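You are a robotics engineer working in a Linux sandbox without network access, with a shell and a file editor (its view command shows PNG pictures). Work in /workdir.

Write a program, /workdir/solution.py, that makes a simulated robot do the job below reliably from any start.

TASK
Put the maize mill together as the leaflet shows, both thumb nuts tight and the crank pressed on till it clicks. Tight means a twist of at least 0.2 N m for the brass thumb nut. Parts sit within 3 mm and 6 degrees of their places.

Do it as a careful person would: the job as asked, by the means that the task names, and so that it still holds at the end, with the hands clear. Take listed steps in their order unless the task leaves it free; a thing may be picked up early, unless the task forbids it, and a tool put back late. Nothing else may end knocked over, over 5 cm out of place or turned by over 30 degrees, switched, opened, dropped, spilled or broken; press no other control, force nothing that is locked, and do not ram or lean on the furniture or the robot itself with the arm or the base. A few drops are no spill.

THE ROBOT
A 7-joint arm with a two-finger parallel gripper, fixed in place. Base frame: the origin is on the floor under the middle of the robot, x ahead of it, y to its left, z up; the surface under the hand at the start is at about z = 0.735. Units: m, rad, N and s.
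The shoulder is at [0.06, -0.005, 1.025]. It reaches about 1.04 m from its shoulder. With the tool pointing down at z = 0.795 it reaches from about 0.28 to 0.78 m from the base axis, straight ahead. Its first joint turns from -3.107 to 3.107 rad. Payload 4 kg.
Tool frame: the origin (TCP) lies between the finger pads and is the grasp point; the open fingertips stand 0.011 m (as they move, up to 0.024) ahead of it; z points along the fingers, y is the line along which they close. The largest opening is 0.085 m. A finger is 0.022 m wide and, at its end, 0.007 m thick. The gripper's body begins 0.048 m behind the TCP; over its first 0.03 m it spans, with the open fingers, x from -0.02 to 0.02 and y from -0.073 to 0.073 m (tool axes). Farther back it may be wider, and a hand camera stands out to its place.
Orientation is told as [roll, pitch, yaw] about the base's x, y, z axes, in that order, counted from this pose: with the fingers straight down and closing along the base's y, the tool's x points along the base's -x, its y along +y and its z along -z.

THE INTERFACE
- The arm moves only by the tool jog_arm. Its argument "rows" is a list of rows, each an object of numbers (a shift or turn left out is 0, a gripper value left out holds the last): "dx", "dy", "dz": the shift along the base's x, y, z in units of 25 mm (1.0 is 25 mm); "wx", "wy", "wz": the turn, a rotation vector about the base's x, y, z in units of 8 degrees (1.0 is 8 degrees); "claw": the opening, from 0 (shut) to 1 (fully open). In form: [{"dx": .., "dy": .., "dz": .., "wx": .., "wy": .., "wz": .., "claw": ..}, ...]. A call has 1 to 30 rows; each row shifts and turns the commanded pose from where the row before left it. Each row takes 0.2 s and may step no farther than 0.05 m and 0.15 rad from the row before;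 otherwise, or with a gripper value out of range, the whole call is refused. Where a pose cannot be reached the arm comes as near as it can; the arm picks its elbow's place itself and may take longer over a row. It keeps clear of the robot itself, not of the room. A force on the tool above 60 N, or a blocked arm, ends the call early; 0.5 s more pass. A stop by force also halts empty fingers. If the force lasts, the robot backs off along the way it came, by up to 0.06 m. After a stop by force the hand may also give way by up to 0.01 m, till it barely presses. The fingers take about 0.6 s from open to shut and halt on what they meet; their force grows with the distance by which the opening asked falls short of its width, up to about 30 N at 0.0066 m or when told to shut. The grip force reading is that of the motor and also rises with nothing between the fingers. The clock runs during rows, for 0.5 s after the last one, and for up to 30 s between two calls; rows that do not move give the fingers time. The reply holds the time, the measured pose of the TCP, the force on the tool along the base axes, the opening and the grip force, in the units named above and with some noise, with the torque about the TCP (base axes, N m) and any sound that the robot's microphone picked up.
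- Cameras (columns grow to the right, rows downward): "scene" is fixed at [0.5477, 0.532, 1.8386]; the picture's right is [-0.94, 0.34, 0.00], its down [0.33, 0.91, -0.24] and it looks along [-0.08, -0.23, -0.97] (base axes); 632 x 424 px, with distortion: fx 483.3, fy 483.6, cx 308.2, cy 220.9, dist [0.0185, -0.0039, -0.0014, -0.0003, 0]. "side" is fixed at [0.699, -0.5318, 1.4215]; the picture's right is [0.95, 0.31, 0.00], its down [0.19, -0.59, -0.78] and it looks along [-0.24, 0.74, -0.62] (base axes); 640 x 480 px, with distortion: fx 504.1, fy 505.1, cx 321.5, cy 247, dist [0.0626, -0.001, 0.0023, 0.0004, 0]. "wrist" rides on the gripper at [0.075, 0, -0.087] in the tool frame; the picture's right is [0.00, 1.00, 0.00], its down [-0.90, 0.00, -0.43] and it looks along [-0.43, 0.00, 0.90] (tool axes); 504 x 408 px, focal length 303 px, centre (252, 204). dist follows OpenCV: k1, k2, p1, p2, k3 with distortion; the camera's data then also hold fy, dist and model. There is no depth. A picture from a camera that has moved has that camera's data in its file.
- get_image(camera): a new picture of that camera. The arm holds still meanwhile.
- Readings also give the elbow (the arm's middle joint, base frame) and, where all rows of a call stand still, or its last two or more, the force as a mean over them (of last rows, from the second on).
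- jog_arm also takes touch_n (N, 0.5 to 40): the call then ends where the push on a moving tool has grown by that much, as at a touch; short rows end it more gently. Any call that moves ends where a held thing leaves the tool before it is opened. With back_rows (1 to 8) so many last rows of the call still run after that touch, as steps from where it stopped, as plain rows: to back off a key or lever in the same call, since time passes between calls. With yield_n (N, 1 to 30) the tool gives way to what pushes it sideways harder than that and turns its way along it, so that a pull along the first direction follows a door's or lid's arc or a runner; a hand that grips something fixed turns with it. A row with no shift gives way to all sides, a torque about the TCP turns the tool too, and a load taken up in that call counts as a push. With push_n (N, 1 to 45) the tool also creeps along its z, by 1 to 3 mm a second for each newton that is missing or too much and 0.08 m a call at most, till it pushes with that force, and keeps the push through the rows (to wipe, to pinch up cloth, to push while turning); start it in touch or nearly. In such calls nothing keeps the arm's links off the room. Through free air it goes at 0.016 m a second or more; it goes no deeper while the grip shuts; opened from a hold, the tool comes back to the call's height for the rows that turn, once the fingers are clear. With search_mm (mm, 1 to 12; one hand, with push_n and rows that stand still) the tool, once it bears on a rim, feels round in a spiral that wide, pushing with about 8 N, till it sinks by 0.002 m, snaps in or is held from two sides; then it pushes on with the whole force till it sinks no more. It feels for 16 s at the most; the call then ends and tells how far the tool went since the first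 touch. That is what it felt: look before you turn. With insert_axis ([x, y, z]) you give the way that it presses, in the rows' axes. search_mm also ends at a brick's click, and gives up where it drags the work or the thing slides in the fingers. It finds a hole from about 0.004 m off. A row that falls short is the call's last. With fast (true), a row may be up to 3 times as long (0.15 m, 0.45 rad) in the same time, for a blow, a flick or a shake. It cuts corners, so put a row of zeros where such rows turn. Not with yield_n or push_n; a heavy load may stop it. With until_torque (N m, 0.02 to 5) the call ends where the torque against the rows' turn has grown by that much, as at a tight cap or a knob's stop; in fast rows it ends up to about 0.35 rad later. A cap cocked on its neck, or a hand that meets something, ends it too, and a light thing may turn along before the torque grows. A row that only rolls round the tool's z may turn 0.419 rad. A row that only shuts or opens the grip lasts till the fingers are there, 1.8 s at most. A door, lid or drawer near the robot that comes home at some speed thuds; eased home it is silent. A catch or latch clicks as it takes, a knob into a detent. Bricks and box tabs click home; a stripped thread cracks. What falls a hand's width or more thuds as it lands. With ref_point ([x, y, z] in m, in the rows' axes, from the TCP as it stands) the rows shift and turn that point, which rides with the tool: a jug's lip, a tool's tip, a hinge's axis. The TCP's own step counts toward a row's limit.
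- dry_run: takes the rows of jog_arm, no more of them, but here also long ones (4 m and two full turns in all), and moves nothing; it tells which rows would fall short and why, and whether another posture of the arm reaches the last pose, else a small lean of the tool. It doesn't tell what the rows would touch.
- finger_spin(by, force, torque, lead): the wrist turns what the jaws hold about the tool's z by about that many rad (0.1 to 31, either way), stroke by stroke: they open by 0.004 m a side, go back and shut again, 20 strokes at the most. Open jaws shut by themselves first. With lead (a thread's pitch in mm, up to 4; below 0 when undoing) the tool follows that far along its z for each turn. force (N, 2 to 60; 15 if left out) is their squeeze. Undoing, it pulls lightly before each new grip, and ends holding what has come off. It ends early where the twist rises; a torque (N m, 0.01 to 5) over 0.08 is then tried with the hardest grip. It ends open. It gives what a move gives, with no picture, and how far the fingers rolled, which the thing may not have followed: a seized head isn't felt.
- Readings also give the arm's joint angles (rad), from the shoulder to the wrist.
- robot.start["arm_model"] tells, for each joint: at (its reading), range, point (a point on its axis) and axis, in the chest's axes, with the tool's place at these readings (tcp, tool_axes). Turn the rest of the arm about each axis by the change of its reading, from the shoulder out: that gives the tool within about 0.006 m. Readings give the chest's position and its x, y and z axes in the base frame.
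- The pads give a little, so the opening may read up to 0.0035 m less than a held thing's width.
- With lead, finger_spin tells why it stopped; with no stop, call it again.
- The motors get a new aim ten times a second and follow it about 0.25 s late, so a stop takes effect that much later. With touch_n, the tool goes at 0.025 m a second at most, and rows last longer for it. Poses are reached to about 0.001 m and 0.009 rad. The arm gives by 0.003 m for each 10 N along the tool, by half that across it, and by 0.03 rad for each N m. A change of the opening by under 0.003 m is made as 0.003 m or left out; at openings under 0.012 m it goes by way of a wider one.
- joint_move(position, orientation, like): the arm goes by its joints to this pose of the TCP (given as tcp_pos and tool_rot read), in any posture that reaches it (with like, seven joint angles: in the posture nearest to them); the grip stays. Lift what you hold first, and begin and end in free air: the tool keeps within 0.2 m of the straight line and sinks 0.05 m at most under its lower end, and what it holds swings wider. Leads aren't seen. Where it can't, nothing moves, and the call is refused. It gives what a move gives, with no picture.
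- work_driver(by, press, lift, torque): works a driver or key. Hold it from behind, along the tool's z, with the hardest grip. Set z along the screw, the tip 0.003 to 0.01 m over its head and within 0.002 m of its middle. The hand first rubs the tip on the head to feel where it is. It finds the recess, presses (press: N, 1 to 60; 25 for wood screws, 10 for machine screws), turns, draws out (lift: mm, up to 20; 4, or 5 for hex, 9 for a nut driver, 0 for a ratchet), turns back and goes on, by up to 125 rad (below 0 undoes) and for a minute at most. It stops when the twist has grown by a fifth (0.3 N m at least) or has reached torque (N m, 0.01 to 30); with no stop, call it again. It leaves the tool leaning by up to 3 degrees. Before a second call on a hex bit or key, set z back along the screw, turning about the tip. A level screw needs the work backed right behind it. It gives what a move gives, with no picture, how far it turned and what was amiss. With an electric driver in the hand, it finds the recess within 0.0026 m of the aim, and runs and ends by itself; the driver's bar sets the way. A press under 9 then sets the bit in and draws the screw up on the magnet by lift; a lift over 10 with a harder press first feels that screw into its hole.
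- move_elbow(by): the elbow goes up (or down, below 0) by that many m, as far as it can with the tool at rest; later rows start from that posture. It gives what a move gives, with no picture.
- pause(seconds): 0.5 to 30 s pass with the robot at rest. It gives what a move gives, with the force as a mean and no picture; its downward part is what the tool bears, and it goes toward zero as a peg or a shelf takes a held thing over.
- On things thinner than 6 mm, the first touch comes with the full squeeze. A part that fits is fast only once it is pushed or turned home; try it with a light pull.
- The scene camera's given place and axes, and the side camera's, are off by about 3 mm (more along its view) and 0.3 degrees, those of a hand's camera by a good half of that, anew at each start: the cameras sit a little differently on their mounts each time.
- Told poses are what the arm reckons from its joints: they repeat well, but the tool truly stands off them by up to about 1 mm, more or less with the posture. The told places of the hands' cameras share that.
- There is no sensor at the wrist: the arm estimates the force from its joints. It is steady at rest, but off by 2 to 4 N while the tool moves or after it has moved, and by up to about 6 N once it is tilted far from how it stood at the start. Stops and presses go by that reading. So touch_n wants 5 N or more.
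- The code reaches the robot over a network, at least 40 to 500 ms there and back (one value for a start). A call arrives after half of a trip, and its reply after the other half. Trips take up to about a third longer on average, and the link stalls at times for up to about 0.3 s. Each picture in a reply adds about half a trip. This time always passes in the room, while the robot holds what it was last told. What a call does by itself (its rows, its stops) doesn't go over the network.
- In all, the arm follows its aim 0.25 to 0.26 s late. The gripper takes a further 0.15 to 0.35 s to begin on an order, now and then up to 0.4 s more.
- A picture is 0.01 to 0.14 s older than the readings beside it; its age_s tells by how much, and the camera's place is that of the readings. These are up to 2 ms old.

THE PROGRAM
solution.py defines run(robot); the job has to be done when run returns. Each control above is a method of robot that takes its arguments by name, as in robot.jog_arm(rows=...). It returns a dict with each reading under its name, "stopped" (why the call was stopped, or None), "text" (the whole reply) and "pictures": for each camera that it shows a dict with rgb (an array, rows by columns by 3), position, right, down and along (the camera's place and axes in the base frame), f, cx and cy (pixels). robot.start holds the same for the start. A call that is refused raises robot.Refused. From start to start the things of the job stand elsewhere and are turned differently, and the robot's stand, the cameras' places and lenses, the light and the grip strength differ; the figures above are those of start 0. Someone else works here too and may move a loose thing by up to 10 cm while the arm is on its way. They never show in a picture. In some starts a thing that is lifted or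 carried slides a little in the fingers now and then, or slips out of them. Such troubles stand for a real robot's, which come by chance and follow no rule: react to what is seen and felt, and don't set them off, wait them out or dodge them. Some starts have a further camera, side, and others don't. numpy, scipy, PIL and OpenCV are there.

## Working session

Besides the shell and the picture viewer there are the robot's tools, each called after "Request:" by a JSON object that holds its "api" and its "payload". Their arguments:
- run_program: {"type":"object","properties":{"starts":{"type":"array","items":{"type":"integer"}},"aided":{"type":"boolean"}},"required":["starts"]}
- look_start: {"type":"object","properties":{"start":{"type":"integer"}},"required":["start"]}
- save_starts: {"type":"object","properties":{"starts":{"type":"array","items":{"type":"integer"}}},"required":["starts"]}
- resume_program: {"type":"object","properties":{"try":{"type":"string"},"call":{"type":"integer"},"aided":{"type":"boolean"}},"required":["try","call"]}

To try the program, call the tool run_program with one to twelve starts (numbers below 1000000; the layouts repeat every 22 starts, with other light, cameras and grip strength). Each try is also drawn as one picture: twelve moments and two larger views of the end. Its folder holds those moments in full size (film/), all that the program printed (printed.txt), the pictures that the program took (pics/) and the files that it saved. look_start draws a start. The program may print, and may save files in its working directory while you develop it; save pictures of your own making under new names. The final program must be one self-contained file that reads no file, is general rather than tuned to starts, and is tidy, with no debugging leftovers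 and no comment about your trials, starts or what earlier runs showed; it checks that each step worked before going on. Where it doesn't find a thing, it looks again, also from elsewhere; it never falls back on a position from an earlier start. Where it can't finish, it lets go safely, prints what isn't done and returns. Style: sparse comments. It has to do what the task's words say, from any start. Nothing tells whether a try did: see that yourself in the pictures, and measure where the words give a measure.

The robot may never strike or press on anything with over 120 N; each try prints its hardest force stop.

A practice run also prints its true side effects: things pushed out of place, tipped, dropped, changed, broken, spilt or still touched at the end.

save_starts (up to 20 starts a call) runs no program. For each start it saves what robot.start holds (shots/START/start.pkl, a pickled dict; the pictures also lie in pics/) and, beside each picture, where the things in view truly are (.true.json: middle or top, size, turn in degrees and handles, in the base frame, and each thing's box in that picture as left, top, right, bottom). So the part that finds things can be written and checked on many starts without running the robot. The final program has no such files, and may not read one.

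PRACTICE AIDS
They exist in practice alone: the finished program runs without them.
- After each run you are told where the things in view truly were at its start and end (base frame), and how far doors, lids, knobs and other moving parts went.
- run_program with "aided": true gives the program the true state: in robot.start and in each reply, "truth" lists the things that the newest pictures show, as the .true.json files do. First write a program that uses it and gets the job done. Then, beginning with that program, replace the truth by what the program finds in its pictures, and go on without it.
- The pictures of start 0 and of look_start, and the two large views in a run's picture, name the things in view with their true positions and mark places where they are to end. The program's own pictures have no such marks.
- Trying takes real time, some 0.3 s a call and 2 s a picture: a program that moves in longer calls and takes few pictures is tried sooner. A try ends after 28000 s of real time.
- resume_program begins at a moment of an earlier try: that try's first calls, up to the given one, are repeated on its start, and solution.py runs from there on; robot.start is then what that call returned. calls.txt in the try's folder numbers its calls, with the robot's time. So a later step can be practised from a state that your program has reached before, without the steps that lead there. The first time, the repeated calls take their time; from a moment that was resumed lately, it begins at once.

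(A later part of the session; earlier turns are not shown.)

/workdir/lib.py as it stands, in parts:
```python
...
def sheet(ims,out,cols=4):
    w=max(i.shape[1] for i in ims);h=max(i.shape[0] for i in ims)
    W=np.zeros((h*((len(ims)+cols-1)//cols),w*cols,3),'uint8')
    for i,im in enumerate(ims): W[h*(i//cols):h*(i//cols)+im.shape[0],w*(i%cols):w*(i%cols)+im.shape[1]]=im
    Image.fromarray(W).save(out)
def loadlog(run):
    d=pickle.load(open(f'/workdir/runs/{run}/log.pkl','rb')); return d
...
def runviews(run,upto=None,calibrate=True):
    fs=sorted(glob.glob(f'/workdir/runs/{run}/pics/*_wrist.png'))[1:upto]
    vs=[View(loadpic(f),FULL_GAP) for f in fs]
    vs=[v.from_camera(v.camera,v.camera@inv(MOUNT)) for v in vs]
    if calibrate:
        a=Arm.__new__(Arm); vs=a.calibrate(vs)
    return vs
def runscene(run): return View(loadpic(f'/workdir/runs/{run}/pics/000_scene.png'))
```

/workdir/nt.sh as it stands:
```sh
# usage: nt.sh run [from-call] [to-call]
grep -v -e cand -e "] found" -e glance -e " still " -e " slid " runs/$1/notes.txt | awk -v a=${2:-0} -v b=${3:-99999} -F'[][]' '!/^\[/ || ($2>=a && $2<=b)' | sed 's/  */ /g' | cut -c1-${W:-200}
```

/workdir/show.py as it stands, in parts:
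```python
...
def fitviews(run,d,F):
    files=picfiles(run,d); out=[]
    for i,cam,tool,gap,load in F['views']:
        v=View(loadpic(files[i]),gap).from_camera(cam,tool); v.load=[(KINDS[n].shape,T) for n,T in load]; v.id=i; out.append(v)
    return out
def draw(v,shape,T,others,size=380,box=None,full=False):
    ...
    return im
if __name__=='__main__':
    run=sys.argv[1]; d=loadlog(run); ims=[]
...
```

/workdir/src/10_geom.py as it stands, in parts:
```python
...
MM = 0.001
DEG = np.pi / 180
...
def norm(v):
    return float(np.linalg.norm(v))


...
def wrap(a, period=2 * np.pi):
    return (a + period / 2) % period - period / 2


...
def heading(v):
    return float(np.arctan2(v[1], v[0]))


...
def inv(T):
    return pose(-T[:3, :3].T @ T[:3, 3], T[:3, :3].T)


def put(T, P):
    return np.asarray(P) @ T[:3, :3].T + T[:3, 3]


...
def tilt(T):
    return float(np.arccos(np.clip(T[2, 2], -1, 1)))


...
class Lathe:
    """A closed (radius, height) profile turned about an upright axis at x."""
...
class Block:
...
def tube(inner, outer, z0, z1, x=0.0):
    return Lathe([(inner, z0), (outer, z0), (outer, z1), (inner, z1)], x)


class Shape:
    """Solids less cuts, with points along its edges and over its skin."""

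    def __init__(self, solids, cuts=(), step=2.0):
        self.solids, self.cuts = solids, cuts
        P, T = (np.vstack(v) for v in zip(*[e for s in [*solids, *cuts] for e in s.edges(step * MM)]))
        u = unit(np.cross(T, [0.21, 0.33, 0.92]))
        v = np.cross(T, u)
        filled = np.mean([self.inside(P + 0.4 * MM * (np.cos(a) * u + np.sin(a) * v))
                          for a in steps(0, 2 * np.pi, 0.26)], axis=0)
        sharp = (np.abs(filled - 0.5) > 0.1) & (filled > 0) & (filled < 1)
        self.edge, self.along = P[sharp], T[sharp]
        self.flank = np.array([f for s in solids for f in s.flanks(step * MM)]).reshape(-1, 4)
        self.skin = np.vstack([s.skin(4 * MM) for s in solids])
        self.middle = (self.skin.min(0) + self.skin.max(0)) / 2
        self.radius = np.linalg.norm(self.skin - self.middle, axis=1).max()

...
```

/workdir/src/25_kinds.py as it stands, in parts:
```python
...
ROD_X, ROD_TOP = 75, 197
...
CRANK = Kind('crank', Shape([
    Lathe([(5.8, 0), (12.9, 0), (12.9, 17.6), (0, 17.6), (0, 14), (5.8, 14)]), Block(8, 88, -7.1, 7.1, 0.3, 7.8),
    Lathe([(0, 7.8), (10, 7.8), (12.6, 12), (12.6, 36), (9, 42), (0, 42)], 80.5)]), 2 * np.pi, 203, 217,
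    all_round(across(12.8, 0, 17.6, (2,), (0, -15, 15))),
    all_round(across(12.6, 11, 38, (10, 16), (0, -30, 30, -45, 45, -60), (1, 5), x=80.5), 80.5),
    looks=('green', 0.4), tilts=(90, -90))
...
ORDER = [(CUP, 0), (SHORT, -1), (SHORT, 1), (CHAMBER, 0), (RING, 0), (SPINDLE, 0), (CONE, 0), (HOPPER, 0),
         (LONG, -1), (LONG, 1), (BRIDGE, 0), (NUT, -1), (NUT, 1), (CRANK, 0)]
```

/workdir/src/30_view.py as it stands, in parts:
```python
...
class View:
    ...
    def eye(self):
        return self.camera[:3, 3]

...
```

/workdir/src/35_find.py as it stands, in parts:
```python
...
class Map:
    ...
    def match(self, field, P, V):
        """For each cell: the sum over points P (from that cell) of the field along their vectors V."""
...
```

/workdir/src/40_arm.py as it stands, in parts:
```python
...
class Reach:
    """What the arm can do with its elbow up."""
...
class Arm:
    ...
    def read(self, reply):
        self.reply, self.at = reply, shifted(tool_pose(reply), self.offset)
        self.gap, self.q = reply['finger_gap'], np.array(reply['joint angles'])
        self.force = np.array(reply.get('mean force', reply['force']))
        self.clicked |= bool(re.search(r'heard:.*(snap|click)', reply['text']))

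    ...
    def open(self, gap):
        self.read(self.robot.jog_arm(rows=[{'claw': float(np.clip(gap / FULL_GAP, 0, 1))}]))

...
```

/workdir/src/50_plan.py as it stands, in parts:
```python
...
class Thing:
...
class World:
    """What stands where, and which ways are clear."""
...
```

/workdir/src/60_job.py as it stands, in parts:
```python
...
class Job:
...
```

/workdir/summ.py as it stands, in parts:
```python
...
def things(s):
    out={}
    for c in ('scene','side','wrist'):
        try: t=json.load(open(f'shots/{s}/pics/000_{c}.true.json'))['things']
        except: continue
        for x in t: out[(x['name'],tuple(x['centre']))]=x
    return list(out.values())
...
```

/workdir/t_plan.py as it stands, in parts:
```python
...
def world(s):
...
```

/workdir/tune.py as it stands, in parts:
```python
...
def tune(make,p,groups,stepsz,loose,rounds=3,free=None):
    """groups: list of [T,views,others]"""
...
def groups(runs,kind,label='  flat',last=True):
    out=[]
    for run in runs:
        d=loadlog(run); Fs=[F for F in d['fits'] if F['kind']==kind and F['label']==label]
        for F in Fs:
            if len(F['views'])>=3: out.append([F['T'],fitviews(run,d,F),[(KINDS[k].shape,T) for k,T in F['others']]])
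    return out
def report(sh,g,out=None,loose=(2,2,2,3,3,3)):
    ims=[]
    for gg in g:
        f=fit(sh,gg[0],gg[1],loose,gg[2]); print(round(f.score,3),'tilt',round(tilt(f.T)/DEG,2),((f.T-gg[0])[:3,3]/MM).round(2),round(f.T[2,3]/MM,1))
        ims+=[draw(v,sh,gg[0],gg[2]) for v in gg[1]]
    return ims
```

```bash
cd /workdir; cat runs/010_start*/notes.txt | grep SEATED | sed 's/  */ /g; s/\[ /[/g' | python -c "
import sys,re,collections,numpy as np
D=collections.defaultdict(list)
for l in sys.stdin:
    m=re.match(r'\[\d+\] SEATED ([a-z ]+) (.*)',l); D[m[1]].append([float(x) for x in re.findall(r'-?\d+\.?\d*',m[2])])
np.set_printoptions(precision=2,suppress=True,linewidth=200)
for k,v in D.items():
    v=np.array(v); print(k,len(v),'min',v.min(0),'max',v.max(0))
"; cat runs/010_start*/notes.txt | grep glance | awk '{n=NF; name=$3; s=$(n-2); c=$(n-1); if (s<0.42) print}' | sed 's/  */ /g' | head -50;  cat runs/010_start*/notes.txt | grep -c glance
```

```text
cup 12 min [ 0.67 -0.82 -1.   -0.31 -0.58 -0.77 -0.09] max [ 0.77  0.42  0.55  0.7  -0.01  0.85  0.02]
short pillar 21 min [ 0.65 -0.61 -0.71 -0.59 -0.22 -0.42  0.  ] max [0.83 1.25 0.67 0.54 0.3  0.21 0.01]
chamber 9 min [ 0.64 -0.58 -0.71 -0.24 -0.44 -0.17 -0.14] max [0.73 0.42 0.55 0.5  0.43 0.23 0.34]
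ring 9 min [ 0.62 -0.56 -1.01 -0.3  -0.59 -1.69 -0.31] max [ 0.74  0.99 -0.03  0.65  1.06  0.04  0.51]
spindle 9 min [ 0.64 -0.91 -0.84 -0.42 -0.08 -0.38 -0.01] max [ 0.79  0.97  0.78  0.62  0.25  0.02 -0.  ]
cone 9 min [ 0.42 -0.7  -0.93 -0.35 -0.47 -0.17 -0.  ] max [ 0.49  1.87  1.1   0.4   0.92  1.23 -0.  ]
hopper 9 min [ 0.62 -1.12 -2.25 -0.65 -0.22 -0.29 -0.17] max [0.76 0.92 0.96 0.34 0.1  0.24 0.05]
long pillar 18 min [ 0.68 -1.81 -0.45 -1.1  -0.32 -0.78 -0.02] max [0.83 0.73 0.79 0.93 0.18 0.37 0.03]
bridge 9 min [ 0.69 -0.31 -0.53 -0.61 -0.64 -0.44 -0.35] max [0.79 0.76 0.29 0.53 1.2  0.25 0.28]
nut 17 min [ 0.5  -1.35 -0.34 -0.95 -0.79 -0.68 -0.07] max [0.68 0.9  0.74 0.49 1.38 0.95 0.24]
crank 4 min [ 0.45  0.44 -1.04 -2.54 -0.88  0.64 -0.67] max [0.54 1.49 0.59 2.54 1.92 1.46 4.03]
536
```

```bash
cd /workdir; cat > st.py <<'E'
from lib import *
KINDS={k.name:k for k in list(globals().values()) if isinstance(k,Kind)}
def jobat(run,step):
    d=loadlog(run); st=d['states'][step]
    j=Job.__new__(Job); j.world=World(Reach(d['log'][0][2]),st['board'],np.eye(4)); j.world.fixed=st['fixed']; j.load=None
    for n,T,f in st['things']:
        t=Thing(KINDS[n],T); t.fitted=f; j.world.things.append(t)
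    return j
def desc(j,t):
    m=t.middle; b=put(inv(j.world.board),m); r=m-j.world.reach.shoulder
    return f"{t.kind.name:13s} mid {m.round(3)} board uv {(b[:2]*1000).round()} r {np.hypot(*r[:2]):.3f} tilt {tilt(t.T)/DEG:.0f} zaxis-vs-radial {wrap(heading(t.T[:3,2])-heading(r))/DEG:.0f} xaxis-vs-radial {wrap(heading(t.T[:3,0])-heading(r))/DEG:.0f}"
def topview(j,size=420,c=None,half=0.55):
    w=j.world; im=np.full((size,size,3),255,'uint8'); c=w.board[:2,3] if c is None else c[:2]
    def px(P): return np.int32((np.c_[-(P[:,1]-c[1]),-(P[:,0]-c[0])]/half+1)*size/2)
    for P,col in [(w.fixed,(150,150,150))]+[(t.skin,(200,0,0) if not t.fitted else (0,0,200)) for t in w.things]:
        for u in px(P): cv2.circle(im,tuple(u),0,col,-1)
    cv2.line(im,tuple(px(np.array([[*c,0]]))[0]),tuple(px(w.reach.shoulder[None])[0]),(0,200,0))
    return im
if __name__=='__main__':
    ims=[]
    for a in sys.argv[1:]:
        run,step=a.split(':'); j=jobat('010_start'+run if run.isdigit() else run,int(step)); kind=ORDER[int(step)][0]
        for t in j.world.things:
            if t.kind is kind and not t.fitted: print(a,desc(j,t)); ims.append(topview(j,380,t.middle,.2)); cv2.putText(ims[-1],a,(3,15),0,.5,(0,0,0),1)
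    print(j.world.reach.near,j.world.reach.far,j.world.reach.hand,j.world.reach.limit)
    sheet(ims,'v/a.png',4)
E
python st.py 44:13 51:13 52:13 55:13 46:1 48:2 50:12 53:3 50:11; grep found runs/010_start46/notes.txt | sed 's/  */ /g' | tail -8;  grep found runs/010_start50/notes.txt | sed 's/  */ /g' | tail -6
```

```text
44:13 crank         mid [ 0.632 -0.087  0.756] board uv [ 418. -104.] r 0.573 tilt 89 zaxis-vs-radial -28 xaxis-vs-radial 62
51:13 crank         mid [0.437 0.102 0.753] board uv [ 230. -149.] r 0.386 tilt 96 zaxis-vs-radial 157 xaxis-vs-radial -113
52:13 crank         mid [0.555 0.126 0.755] board uv [ 287. -102.] r 0.506 tilt 93 zaxis-vs-radial 58 xaxis-vs-radial 148
55:13 crank         mid [0.617 0.107 0.755] board uv [ 378. -131.] r 0.562 tilt 93 zaxis-vs-radial -19 xaxis-vs-radial 71
46:1 short pillar  mid [-0.034  0.727  0.74 ] board uv [-469.  -48.] r 0.735 tilt 114 zaxis-vs-radial -148 xaxis-vs-radial -67
46:1 short pillar  mid [0.709 0.431 0.748] board uv [267. 268.] r 0.775 tilt 77 zaxis-vs-radial -78 xaxis-vs-radial 4
48:2 short pillar  mid [0.142 0.76  0.775] board uv [-418.   53.] r 0.768 tilt 0 zaxis-vs-radial 36 xaxis-vs-radial -129
50:12 nut           mid [ 0.696 -0.263  0.75 ] board uv [282. 160.] r 0.686 tilt 4 zaxis-vs-radial 147 xaxis-vs-radial -110
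53:3 chamber       mid [0.356 0.747 0.755] board uv [-308.  181.] r 0.804 tilt 9 zaxis-vs-radial -25 xaxis-vs-radial -84
50:11 nut           mid [ 0.696 -0.263  0.75 ] board uv [282. 160.] r 0.686 tilt 4 zaxis-vs-radial 147 xaxis-vs-radial -110
50:11 nut           mid [ 0.356 -0.14   0.744] board uv [ 159. -180.] r 0.325 tilt 27 zaxis-vs-radial -158 xaxis-vs-radial -61
0.24947361691959216 0.7270827653174455 0.30950012924070464 [3.0543 2.1991 3.0543 2.5307 3.0543 2.042  3.0543]
[21] found hopper 0.64 [0.46 0.26 0.74] 0.29
[21] found short pillar 0.59 [-0.05 0.75 0.75] 114.22
[21] found short pillar 0.37 [0.69 0.45 0.74] 77.40
[110] found short pillar 0.39 [0.69 0.45 0.74] 90.23
[158] found short pillar 0.39 [0.69 0.45 0.74] 90.07
[181] found short pillar 0.38 [0.69 0.45 0.74] 76.01
[206] found short pillar 0.48 [0.05 0.85 0.76] 109.11
[206] found short pillar 0.39 [0.69 0.45 0.74] 87.69
[22] found spindle in its holder 0.67 [ 0.66 -0.36 0.74] 0.33
[22] found nut 0.65 [ 0.36 -0.14 0.74] 27.16
[22] found cone 0.65 [0.38 0.44 0.74] 0.76
[199] found chamber 0.76 [0.72 0.31 0.74] 5.68
[374] found cone 0.71 [0.4 0.27 0.74] 0.78
[649] found nut 0.77 [0.45 0.26 0.74] 0.86
```

View /workdir/v/a.png

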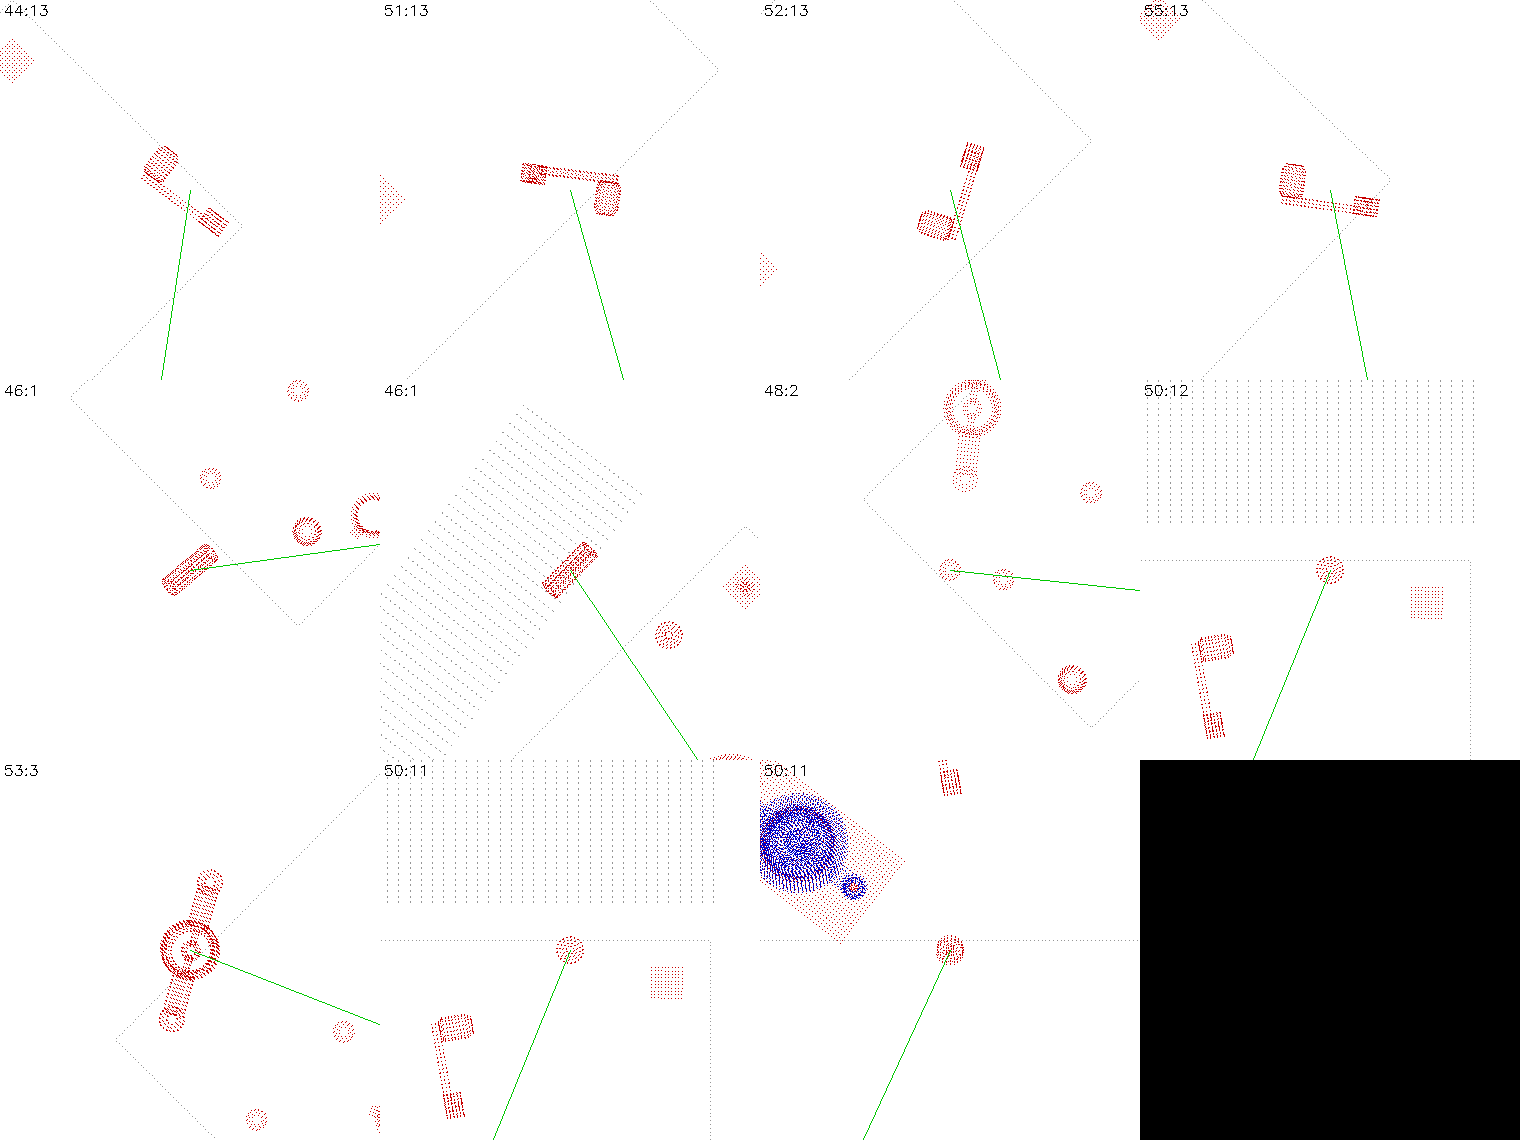

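```bash
cd /workdir; cat > slips.py <<'E'
from lib import *
import re
for run in sys.argv[1:]:
    run=run.split('/')[-1]
    d=loadlog(run); L=d['log']; notes=open(f'runs/{run}/notes.txt').read().split('\n')
    g=None
    for l in notes:
        m=re.match(r'\[(\d+)\] (.*)',l)
        if not m: continue
        i=int(m[1])
        if m[2].startswith('gripped'): g=i; w=m[2]
        if 'slipped out' in l or 'SLID' in l and 'crank' not in l:
            a,b=L[g][2],L[i][2]; print(run,i,m[2][:40],'| calls',i-g,'dt %.1f'%(b['clock']-a['clock']),'dz %.0f dxy %.0f'%((b['tcp_pos'][2]-a['tcp_pos'][2])/MM,norm(np.array(b['tcp_pos'][:2])-a['tcp_pos'][:2])/MM),'F',a['grasp_force'],(b['stopped'] or '')[:25])
E
python slips.py runs/010_*; W=150 sh nt.sh 010_start52 270 290; W=170 sh nt.sh 010_start52 566 577; W=170 sh nt.sh 010_start47 513 560 | cut -c1-150
```

```text
[273] #96 mill foot 0.79 [0.77 0.78 0.82] 1500 moved [ 0.03 0.1 0.09 -0.01 0.01 -0.03]
[273] #97 mill spindle 0.73 [0.64 0.88 0.77] 216 moved [-1.2 -0.17 0.37 -0.16 0.34 0. ]
[273] SEATED spindle 0.73 [ 0.97 -0.72 0.37] [-0.02 -0.29 -0. ]
[274] STEP 6 clock 413.70 cpu 64.44
[274] PLAN cone 0 True 6.95 lean 35.00 from [0.07 0.56 0.77] 0.00
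[279] #98 measure cone 0.72 [0.75 0.73] 310 moved [ 1.09 1.15 1.53 0.11 0.27 -0. ]
[279] #99 flat cone 0.72 [0.75 0.73] 310 moved [ 1.46 1.11 1.35 0.02 0.04 -0. ]
[283] settled 1 [ 0.05 -0.32 -0.14] [ 2.03 -1.19 3.57]
[284] #100 measure cone 0.50 [0.75 0.73 0.04] 465 moved [-0.35 0.04 0.19 0.11 0.19 -0. ]
[284] #101 flat cone 0.50 [0.75 0.73 0.04] 465 moved [-0. -0.01 -0.01 0. -0. -0. ]
[287] settled 2 [ 0.11 -0.32 -0.15] [-1.64 0.02 -1.15]
[288] gripped cone 0.00 21.00 29.10 [-0.41 -1. 0.24]
[288] TROUBLE the cone is not in the fingers
[566] #206 mill foot 0.74 [0.81 0.74 0.74] 395 moved [-2. 1.34 -0.45 0.06 0.02 -0.16]
[566] #207 mill nut 0.60 [0.61 0.65 0.62] 264 moved [ 0.49 -0.01 0.03 0.12 0.37 -0.03]
[566] SEATED nut 0.60 [0.24 0.42 0.03] [-0.23 0.26 -0.03]
[567] STEP 12 clock 1013.40 cpu 114.61
[567] PLAN nut 1 True 7.97 lean 0.26 from [0.75 0.25 0.75] 3.75
[572] #208 measure nut 0.67 [0.72 0.7 ] 186 moved [ 0.34 0.18 -0.02 -1.4 2.41 0.07]
[572] #209 flat nut 0.67 [0.71 0.7 ] 190 moved [ 0.14 -0.09 -0.51 -3.04 2.21 0.04]
[576] halted reach [-0.5 -1.9 -0.9] [ 0.34 1.45 0.13 0.02 -0.13 1.67 -0.88] [-3.91 -3.01 -1.62]
[576] TROUBLE the arm was stopped while lining up
[514] #198 mill foot 0.72 [0.75 0.75 0.69] 1242 moved [ 0.97 1.54 -0.27 0.05 -0.06 -0.06]
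[514] #199 mill nut 0.59 [0.63 0.59 0.61] 260 moved [-0.11 -0.54 -0.36 0.33 0.33 -0.02]
[514] SEATED nut 0.59 [ 0.44 0.34 -0.36] [-0.48 -0.07 -0.02]
[515] STEP 12 clock 1064.80 cpu 109.37
[515] TROUBLE no nut is to be seen
[537] #200 stock crank 0.77 [ nan nan nan 0.75 0.78 0.82 nan nan nan nan] 655 moved [-0.13 0.01 -0.28 -0.19 -0.41 0.08]
[537] PLAN nut 1 False 9.99 lean 45.00 from [ 0.42 -0.13 0.75] 55.75
[543] #201 measure nut 0.59 [0.64 0.6 ] 204 moved [ 0.88 -0.42 -1.42 0.35 4.93 0.2 ]
[546] settled 0 [ 0.52 0.25 -0.5 ] [-0.82 -1.66 -3.08]
[547] #202 measure nut 0.66 [0.7 0.66 0.69] 263 moved [-0.88 0.35 -1.08 0.92 5.66 0.88]
[550] settled 2 [ 0.31 0.24 -0.29] [0. 0. 0.]
[551] gripped nut 28.10 26.60 32.70 [ 1.63 -0.57 0.26]
[553] #205 hold nut 0.47 [0.53] 70 moved [ 0.07 0.08 0.06 -0.01 0. -0. ]
[557] SLID nut 1 26.80
[557] #208 hold nut 0.64 [0.73] 74 moved [ 2.89 -0.08 1.7 0.05 5.06 -0.08]
[559] #211 hold nut 0.62 [0.7] 75 moved [-0.02 0.03 -0.01 -0.01 -0. -0.02]
[560] settled 1 [ 0.17 -0.43 0.92] [-1.13 3.07 0.22]Traceback (most recent call last):
  File "/workdir/slips.py", line 13, in <module>
    a,b=L[g][2],L[i][2]; print(run,i,m[2][:40],'| calls',i-g,'dt %.1f'%(b['clock']-a['clock']),'dz %.0f dxy %.0f'%((b['tcp_pos'][2]-a['tcp_pos'][2])/MM,norm(np.array(b['tcp_pos'][:2])-a['tcp_pos'][:2])/MM),'F',a['grasp_force'],(b['stopped'] or '')[:25])
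                                                                        ~^^^^^^^^^
KeyError: 'clock'
```

```bash
cd /workdir; sed -i "s/a,b=L\[g\]\[2\],L\[i\]\[2\]/a,b=L[g][2],L[i if 'clock' in L[i][2] else i-1][2]/; s/(b\['stopped'\] or '')/(b.get('stopped') or '')/" slips.py; python slips.py runs/010_* runs/009*; python - <<'E'
from lib import *
d=loadlog('010_start52'); print(d['log'][284][2].keys())
for i in range(573,578):
    n,k,r=d['log'][i]; print(i,n,len(k.get('rows',[])), r.get('joint angles'), r.get('tcp_pos'), r['text'].split('\n')[-1][:300])
E
grep -h 'halted reach' runs/010*/notes.txt | sed 's/  */ /g'
```

```text
010_start47 408 SLID long pillar 1 20.40 | calls 9 dt 12.0 dz 218 dxy 307 F 32.6 
010_start47 410 SLID long pillar 1 20.40 | calls 11 dt 14.0 dz 210 dxy 308 F 32.6 
010_start47 557 SLID nut 1 26.80 | calls 6 dt 15.1 dz 30 dxy 121 F 32.7 
010_start50 173 TROUBLE the chamber slipped out of the f | calls 3 dt 4.5 dz 26 dxy 1 F 31.2 stopped in row 1: the hel
010_start50 349 TROUBLE the cone slipped out of the fing | calls 4 dt 5.5 dz 128 dxy 209 F 30.6 stopped in row 11: the he
010_start50 395 SLID cone 3 21.10 | calls 9 dt 10.7 dz 235 dxy 261 F 30.5 
010_start50 525 SLID long pillar 1 20.50 | calls 11 dt 11.9 dz 209 dxy 327 F 31.1 
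010_start50 624 TROUBLE the nut slipped out of the finge | calls 1 dt 1.7 dz 20 dxy 1 F 30.8 stopped in row 5: the hel
010_start51 75 SLID short pillar 1 21.70 | calls 2 dt 1.5 dz 19 dxy 1 F 37.9 
010_start51 460 TROUBLE the bridge slipped out of the fi | calls 3 dt 2.8 dz 22 dxy 0 F 37.5 stopped in row 1: the hel
010_start53 121 TROUBLE the short pillar slipped out of  | calls 4 dt 5.6 dz 102 dxy 89 F 33.9 stopped in row 6: the hel
009_start10 379 SLID long pillar 1 20.40 | calls 2 dt 1.6 dz 20 dxy 1 F 35.0 
dict_keys(['stopped', 'text', 'taken', 'pictures'])
573 jog_arm 5 [0.353, 1.365, 0.127, 0.188, -0.126, 1.592, -0.869] [0.7435, 0.2448, 0.8057] chest axes: [[1.0, 0.0, 0.0], [0.0, 1.0, 0.0], [0.0, 0.0, 1.0]]
574 jog_arm 1 [0.353, 1.365, 0.127, 0.188, -0.126, 1.592, -0.869] [0.7434, 0.245, 0.8059] chest axes: [[1.0, 0.0, 0.0], [0.0, 1.0, 0.0], [0.0, 0.0, 1.0]]
575 jog_arm 1 [0.351, 1.372, 0.127, 0.187, -0.126, 1.585, -0.869] [0.7442, 0.2448, 0.8013] chest axes: [[1.0, 0.0, 0.0], [0.0, 1.0, 0.0], [0.0, 0.0, 1.0]]
576 jog_arm 1 [0.344, 1.445, 0.131, 0.021, -0.131, 1.674, -0.878] [0.7479, 0.2468, 0.799] chest axes: [[1.0, 0.0, 0.0], [0.0, 1.0, 0.0], [0.0, 0.0, 1.0]]
577 jog_arm 1 [0.344, 1.443, 0.131, 0.023, -0.131, 1.672, -0.878] [0.7481, 0.2467, 0.7998] chest axes: [[1.0, 0.0, 0.0], [0.0, 1.0, 0.0], [0.0, 0.0, 1.0]]
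[576] halted reach [-0.5 -1.9 -0.9] [ 0.34 1.45 0.13 0.02 -0.13 1.67 -0.88] [-3.91 -3.01 -1.62]
```

```bash
cd /workdir; ls runs/010_start46/pics | head -30; python - <<'E'
from lib import *
vs=runviews('010_start46',11)
ims=[cv2.resize((255*(v.rgb/255)**.7).astype('uint8'),(378,306),interpolation=cv2.INTER_AREA) for v in vs]
sc=runscene('010_start46'); ims.append(cv2.resize(sc.rgb,(378,254),interpolation=cv2.INTER_AREA))
sheet(ims,'v/a.png',4)
E
grep 'cand short' runs/010_start46/notes.txt | head -12 | sed 's/  */ /g'
```

```text
000_scene.json
000_scene.png
000_side.json
000_side.png
000_wrist.json
000_wrist.png
004_wrist.json
004_wrist.png
006_wrist.json
006_wrist.png
009_wrist.json
009_wrist.png
011_wrist.json
011_wrist.png
014_wrist.json
014_wrist.png
016_wrist.json
016_wrist.png
019_wrist.json
019_wrist.png
021_wrist.json
021_wrist.png
024_wrist.json
024_wrist.png
026_wrist.json
026_wrist.png
032_wrist.json
032_wrist.png
034_wrist.json
034_wrist.png
[21] cand short pillar 0 0.19 0.64 1 [ 6.98 602.86 760.62] 3.30
[21] cand short pillar 0 0.18 0.62 1 [ 67.01 702.55 794.26] 11.15
[21] cand short pillar 0 0.17 0.38 0.00 [600.81 83.93 775.25] 7.50
[21] cand short pillar 0 0.17 0.32 1 [ 34.68 542.77 775.3 ] 1.29
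[21] cand short pillar 0 0.16 0.52 1 [154.05 613.32 786.6 ] 5.36
[21] cand short pillar 90 0.48 0.54 0.23 [243.68 702.48 754.67] 87.91
[21] cand short pillar 90 0.41 0.57 1 [-34.08 727.44 740.32] 114.22
[21] cand short pillar 90 0.39 0.35 1 [708.94 430.79 748.1 ] 77.40
[21] cand short pillar 90 0.38 0.32 0.02 [358.02 432.89 759.7 ] 91.50
[21] cand short pillar 90 0.37 0.55 1 [-43.03 707.14 745.25] 99.88
[85] cand short pillar 0 0.17 0.39 0.00 [601.14 84.01 775.35] 7.46
[110] cand short pillar 0 0.13 0.24 1 [764.21 388.73 767.05] 4.96
```

View /workdir/v/a.png

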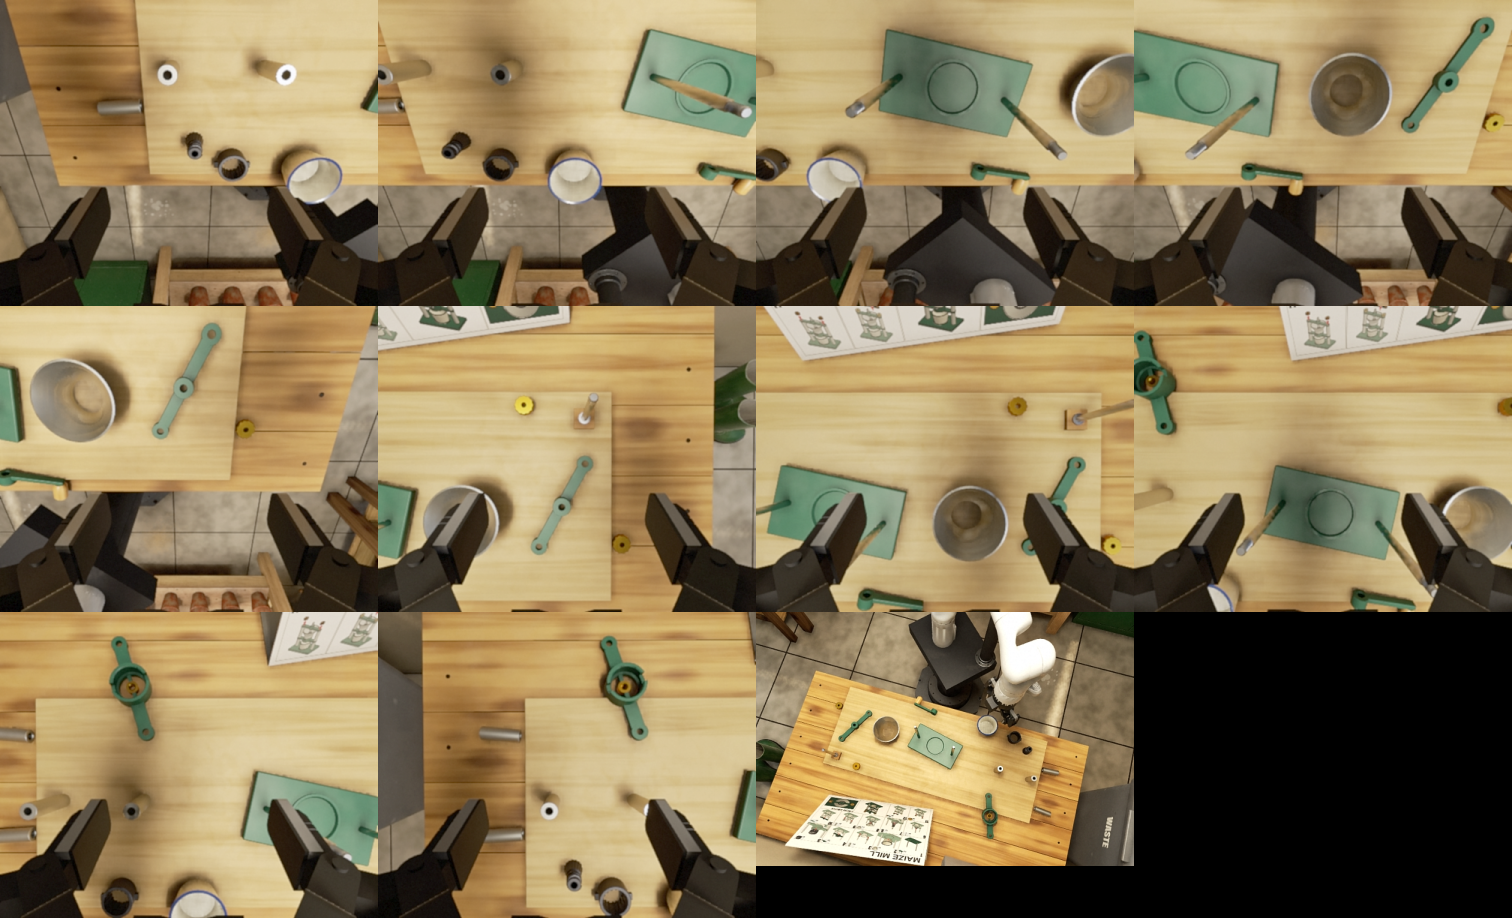

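```bash
cd /workdir; cat tune.py; grep -h -E '#.* (measure|hold|mill|flat) crank' runs/010_start54/notes.txt | sed 's/  */ /g' | cut -c1-60; python - <<'E'
from show import *
run='010_start54'; d=loadlog(run); ims=[]
F=[(n,f) for n,f in enumerate(d['fits']) if f['kind']=='crank' and f['label'] in('measure','hold','mill')]
for n,f in F:
    vs=fitviews(run,d,f)
    for v in (vs[-2:] if f['label']!='hold' else vs[-1:]):
        im=draw(v,CRANK.shape,f['T'],[(KINDS[k].shape,T) for k,T in f['others']]); cv2.putText(im,f"#{n} {f['label']}",(3,15),0,.5,(0,255,255),1); ims.append(im)
sheet([ims[i] for i in (0,2,3,4,7,9,10,11,12,13,-2,-1)],'v/a.png',4)
E
```

```text
from show import *
def wristview(run,n,gap=FULL_GAP,mount=None):
    v=View(loadpic(f'/workdir/runs/{run}/pics/{n:03d}_wrist.png'),gap); t=v.camera@inv(MOUNT)
    return v.from_camera(v.camera if mount is None else t@mount,t)
def mount_of(views):
    a=Arm.__new__(Arm); a.calibrate(views); return a.mount
def tune(make,p,groups,stepsz,loose,rounds=3,free=None):
    """groups: list of [T,views,others]"""
    def total(p,refit=False):
        sh=make(**p); s=0;n=0
        for g in groups:
            f=fit(sh,g[0],g[1],loose,g[2],(3,2,1.3,1) if refit else (1,),about=0*X)
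            if refit: g[0]=f.T
            s+=f.score*(f.count+10); n+=f.count+10
        return s/n
    for r in range(rounds):
        total(p,True); best=total(p)
        for k in free or p:
            for sg in (1,-1):
                moved=False
                while True:
                    q=dict(p); q[k]=round(p[k]+sg*stepsz/1.6**r,2); s=total(q)
                    if s<=best: break
                    p,best,moved=q,s,True
                if moved: break
        print(round(best,4),p,[(g[0][:3,3]/MM).round(1) for g in groups],flush=True)
    return p
def groups(runs,kind,label='  flat',last=True):
    out=[]
    for run in runs:
        d=loadlog(run); Fs=[F for F in d['fits'] if F['kind']==kind and F['label']==label]
        for F in Fs:
            if len(F['views'])>=3: out.append([F['T'],fitviews(run,d,F),[(KINDS[k].shape,T) for k,T in F['others']]])
    return out
def report(sh,g,out=None,loose=(2,2,2,3,3,3)):
    ims=[]
    for gg in g:
        f=fit(sh,gg[0],gg[1],loose,gg[2]); print(round(f.score,3),'tilt',round(tilt(f.T)/DEG,2),((f.T-gg[0])[:3,3]/MM).round(2),round(f.T[2,3]/MM,1))
        ims+=[draw(v,sh,gg[0],gg[2]) for v in gg[1]]
    return ims
[614] #223 measure crank 0.62 [0.64 0.63] 470 moved [-0.8 -0
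[619] #224 measure crank 0.59 [0.64 0.63 0.53] 670 moved [ 0
[624] #227 hold crank 0.47 [0.51] 118 moved [-1.01 0.21 -0.6
[627] #230 hold crank 0.53 [0.58] 119 moved [ 0.19 0.37 -0.2
[629] #233 hold crank 0.56 [0.61] 119 moved [ 0.02 0.13 0.02
[638] #234 measure crank 0.57 [0.6 0.57] 379 moved [ 0.2 0.4
[638] #235 flat crank 0.57 [0.6 0.57] 380 moved [ 0.34 0.18 
[644] #236 measure crank 0.56 [0.55 0.55 0.61] 535 moved [ 0
[644] #237 flat crank 0.55 [0.55 0.56 0.58] 537 moved [ 0.05
[648] #240 hold crank 0.57 [0.61] 124 moved [-1.01 0.05 1.55
[655] #243 hold crank 0.54 [0.61 0.56 0.5 ] 372 moved [ 0.03
[657] #246 hold crank 0.50 [0.53 0.51] 250 moved [ 0.07 0.08
[680] #250 mill crank 0.45 [0.54 0.42 0.43] 563 moved [ 0.41
```

View /workdir/v/a.png

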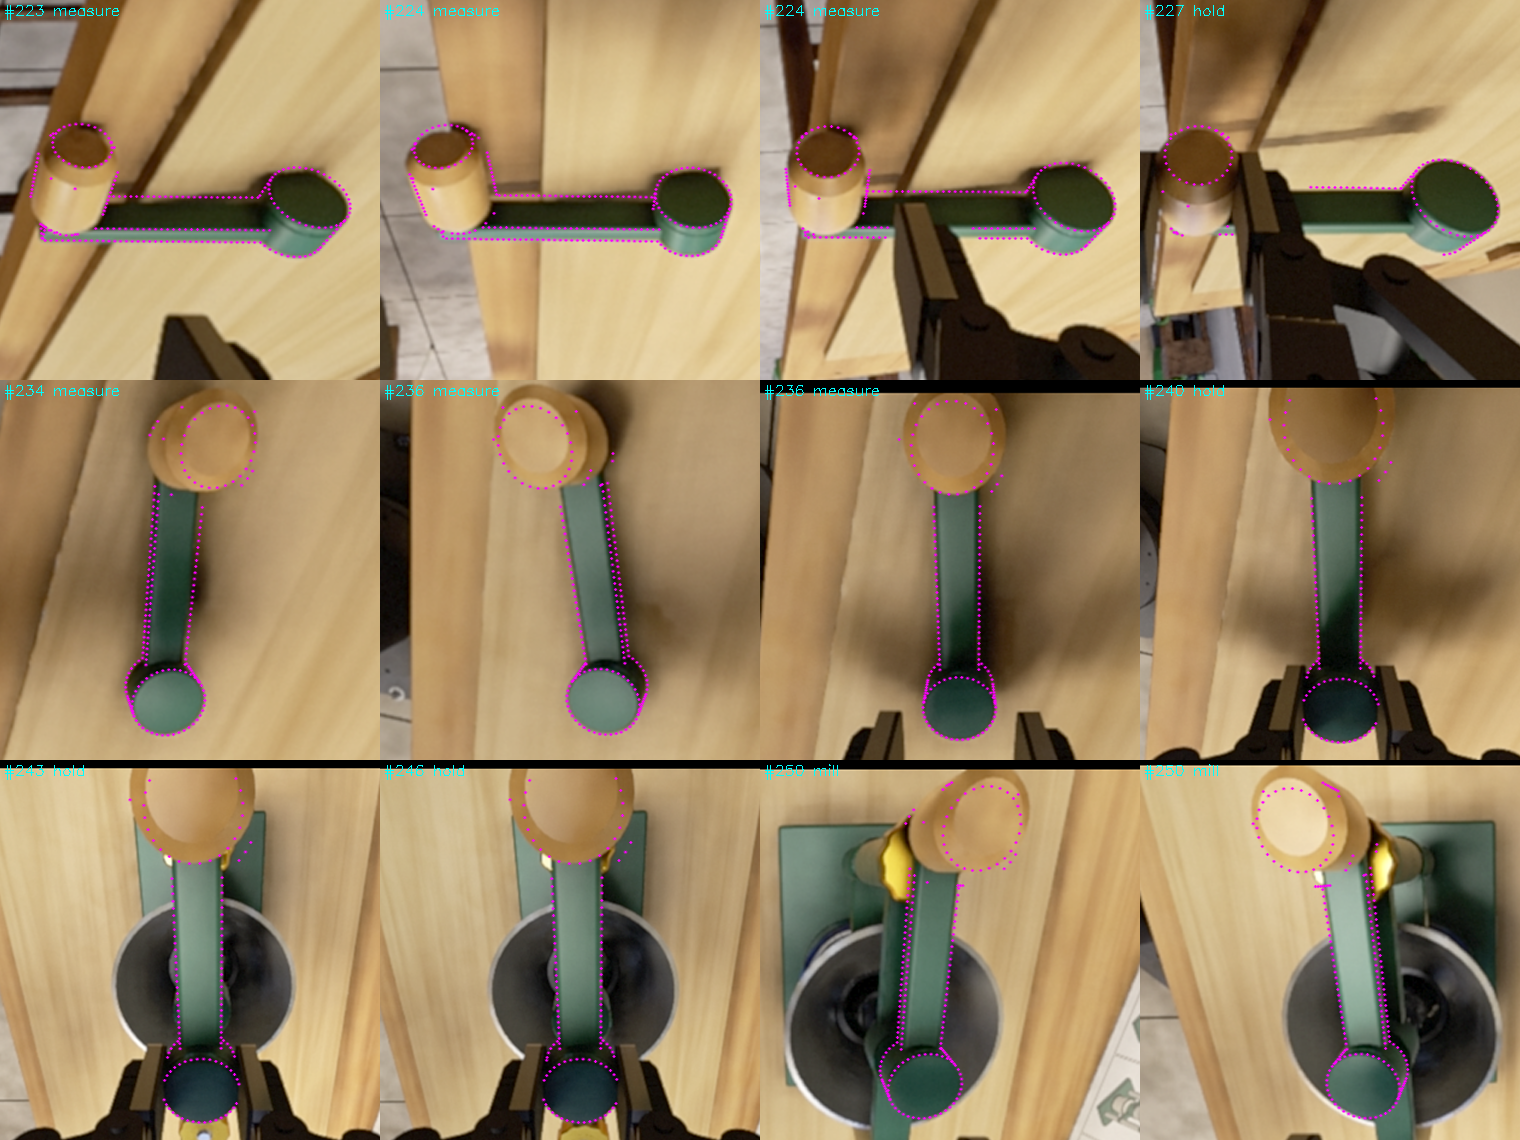

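```bash
cd /workdir; sed -i 's/def __init__(self, solids, cuts=(), step=2.0):/def __init__(self, solids, cuts=(), step=2.0, crease=0.1):/; s/sharp = (np.abs(filled - 0.5) > 0.1)/sharp = (np.abs(filled - 0.5) > crease)/' src/10_geom.py
cat > t_tc.py <<'E'
from tune import *
runs=['010_start45','010_start47','010_start49','010_start54']
if sys.argv[1]=='crank':
    g=groups(runs,'crank','measure')+groups(runs[1:],'crank','mill')[:0]
    for x in g: x[2]=[]
    def make(hr,hh,ay,a0,a1,ax,kx,kr,kt,ks,kh,kb,kl):
        return Shape([Lathe([(5.8,0),(hr,0),(hr,hh),(0,hh),(0,14),(5.8,14)]),Block(8,ax,-ay,ay,a0,a1),Lathe([(0,a1),(kb,a1),(kr,kl),(kr,ks),(kt,kh),(0,kh)],kx)],crease=0.03)
    p=dict(hr=12.9,hh=17.6,ay=7.,a0=.3,a1=7.8,ax=87,kx=80.,kr=12,kt=8,ks=36,kh=42,kb=8.5,kl=13)
    p=tune(make,p,g,.8,[3,3,3,4,4,4],4)
    sheet(report(make(**p),g)[::2][:12],'v/a.png',4)
else:
    runs+=['010_start44','010_start55']
    g=groups(runs,'nut')[:7]
    def make(r,h,i,c): return Shape([Lathe([(i,0),(r-c,0),(r,c),(r,h-c),(r-c,h),(i,h)])]) if c>.3 else Shape([tube(i,r,0,h)])
    p=tune(make,dict(r=13.75,h=14,i=3.95,c=0),g,.4,[2,2,.3,.2,.2,0],3,['r','h','i'])
    ims=report(make(**p),g)[2::3]
    g=groups(runs,'bridge')[:5]
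    def make(w,t,r,h,i,er,ei): return Shape([s for side in (-1,1) for s in (Block(side*6.4,side*(ROD_X-5.8),-w,w,0,t),tube(ei,er,0,t,side*ROD_X))]+[tube(i,r,0,h)])
    p=tune(make,dict(w=8.7,t=9.7,r=13.6,h=22,i=5.4,er=12.85,ei=5.5),g,.4,[2,2,.3,.2,.2,2],3)
    sheet(ims+report(make(**p),g)[2::3],'v/b.png',4)
E
(python t_tc.py crank > o1.txt 2>&1 & python t_tc.py nut > o2.txt 2>&1; wait); cut -c1-230 o1.txt o2.txt
```

```text
0.6674 {'hr': 12.9, 'hh': 16.8, 'ay': 6.2, 'a0': 0.3, 'a1': 7.8, 'ax': 88.6, 'kx': 80.8, 'kr': 11.2, 'kt': 8, 'ks': 37.6, 'kh': 42, 'kb': 8.5, 'kl': 13} [array([ 514.4, -300. ,  758.1]), array([ 467.9, -164.7,  745.4]), array([ 49
0.7254 {'hr': 12.4, 'hh': 17.8, 'ay': 6.2, 'a0': 0.3, 'a1': 7.8, 'ax': 88.6, 'kx': 81.8, 'kr': 11.7, 'kt': 8, 'ks': 37.1, 'kh': 41.5, 'kb': 8.5, 'kl': 14.0} [array([ 513.3, -300. ,  758.3]), array([ 467.9, -164.3,  745.5]), array(
0.756 {'hr': 12.71, 'hh': 17.49, 'ay': 6.2, 'a0': -0.01, 'a1': 7.8, 'ax': 88.91, 'kx': 81.8, 'kr': 11.39, 'kt': 8, 'ks': 37.41, 'kh': 41.81, 'kb': 8.5, 'kl': 13.07} [array([ 513. , -299.2,  758.1]), array([ 467.7, -163.9,  744.4])
0.7592 {'hr': 12.51, 'hh': 17.69, 'ay': 6.2, 'a0': 0.19, 'a1': 7.8, 'ax': 88.91, 'kx': 81.8, 'kr': 11.39, 'kt': 8, 'ks': 37.61, 'kh': 41.81, 'kb': 8.5, 'kl': 13.07} [array([ 512.9, -299.3,  758. ]), array([ 467.6, -164. ,  744.4])
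0.726 tilt 96.47 [0.02 0.11 0.03] 758.0
0.753 tilt 0.03 [ 0.03  0.03 -0.03] 744.4
0.8 tilt 90.65 [0.12 0.07 0.21] 756.7
0.726 tilt 0.19 [-0.05 -0.01  0.03] 744.2
0.795 tilt 0.03 [ 0.07 -0.04 -0.04] 735.7
0.775 tilt 0.41 [-0.   -0.02 -0.01] 744.8
0.755 tilt 92.97 [-0.05  0.05  0.17] 757.7
0.733 tilt 0.25 [ 0.01 -0.01 -0.02] 744.5
0.6601 {'r': 13.75, 'h': 14, 'i': 3.95, 'c': 0} [array([ 379.4, -213.6,  744.1]), array([454.4,   3.6, 744.3]), array([ 500.4, -224.8,  743.7]), array([523.5, -83.4, 743.5]), array([ 402.6, -444.4,  743.2]), array([ 396.6, -256.3,
0.6648 {'r': 13.5, 'h': 14.25, 'i': 3.95, 'c': 0} [array([ 379.4, -213.6,  744.1]), array([454.4,   3.6, 744.3]), array([ 500.4, -224.8,  743.6]), array([523.4, -83.4, 743.5]), array([ 402.5, -444.4,  743.2]), array([ 396.6, -256.
0.6666 {'r': 13.5, 'h': 14.25, 'i': 4.11, 'c': 0} [array([ 379.4, -213.7,  744.1]), array([454.6,   3.5, 744.3]), array([ 500.4, -224.9,  743.6]), array([523.5, -83.5, 743.4]), array([ 402.8, -444.4,  743.2]), array([ 396.7, -256.
0.695 tilt 0.89 [-0.12 -0.15  0.03] 744.2
0.691 tilt 0.47 [0.09 0.07 0.17] 744.5
0.618 tilt 1.57 [-0.5  -0.02 -0.37] 743.3
0.68 tilt 0.74 [-0.27 -0.03 -0.7 ] 742.7
0.659 tilt 1.39 [-0.04  0.28  0.06] 743.2
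0.678 tilt 0.3 [ 0.17 -0.08  0.29] 744.8
0.682 tilt 2.0 [ 0.23 -0.43  0.07] 744.2
0.8134 {'w': 8.7, 't': 10.1, 'r': 13.6, 'h': 22, 'i': 5.4, 'er': 12.85, 'ei': 5.5} [array([ 533.4, -160. ,  744.6]), array([ 587.5, -224.5,  744. ]), array([ 528.2, -362.2,  744.1]), array([675.8, 139. , 743.8]), array([602.7,  80
0.8139 {'w': 8.7, 't': 10.1, 'r': 13.6, 'h': 22, 'i': 5.4, 'er': 12.85, 'ei': 5.5} [array([ 533.4, -159.9,  744.4]), array([ 587.5, -224.5,  743.8]), array([ 528.2, -362.2,  743.9]), array([675.8, 139. , 743.5]), array([602.7,  80
0.8144 {'w': 8.7, 't': 9.94, 'r': 13.6, 'h': 22, 'i': 5.56, 'er': 12.85, 'ei': 5.5} [array([ 533.4, -159.9,  744.4]), array([ 587.5, -224.5,  743.8]), array([ 528.2, -362.2,  743.8]), array([675.8, 139. , 743.5]), array([602.7,  8
0.813 tilt 0.12 [ 0.   -0.    0.09] 744.5
0.833 tilt 0.39 [ 0.03 -0.    0.09] 743.9
0.83 tilt 0.16 [ 0.   -0.    0.08] 743.9
0.822 tilt 0.27 [0.02 0.01 0.08] 743.5
0.776 tilt 0.08 [-0.   -0.01  0.07] 744.0
```

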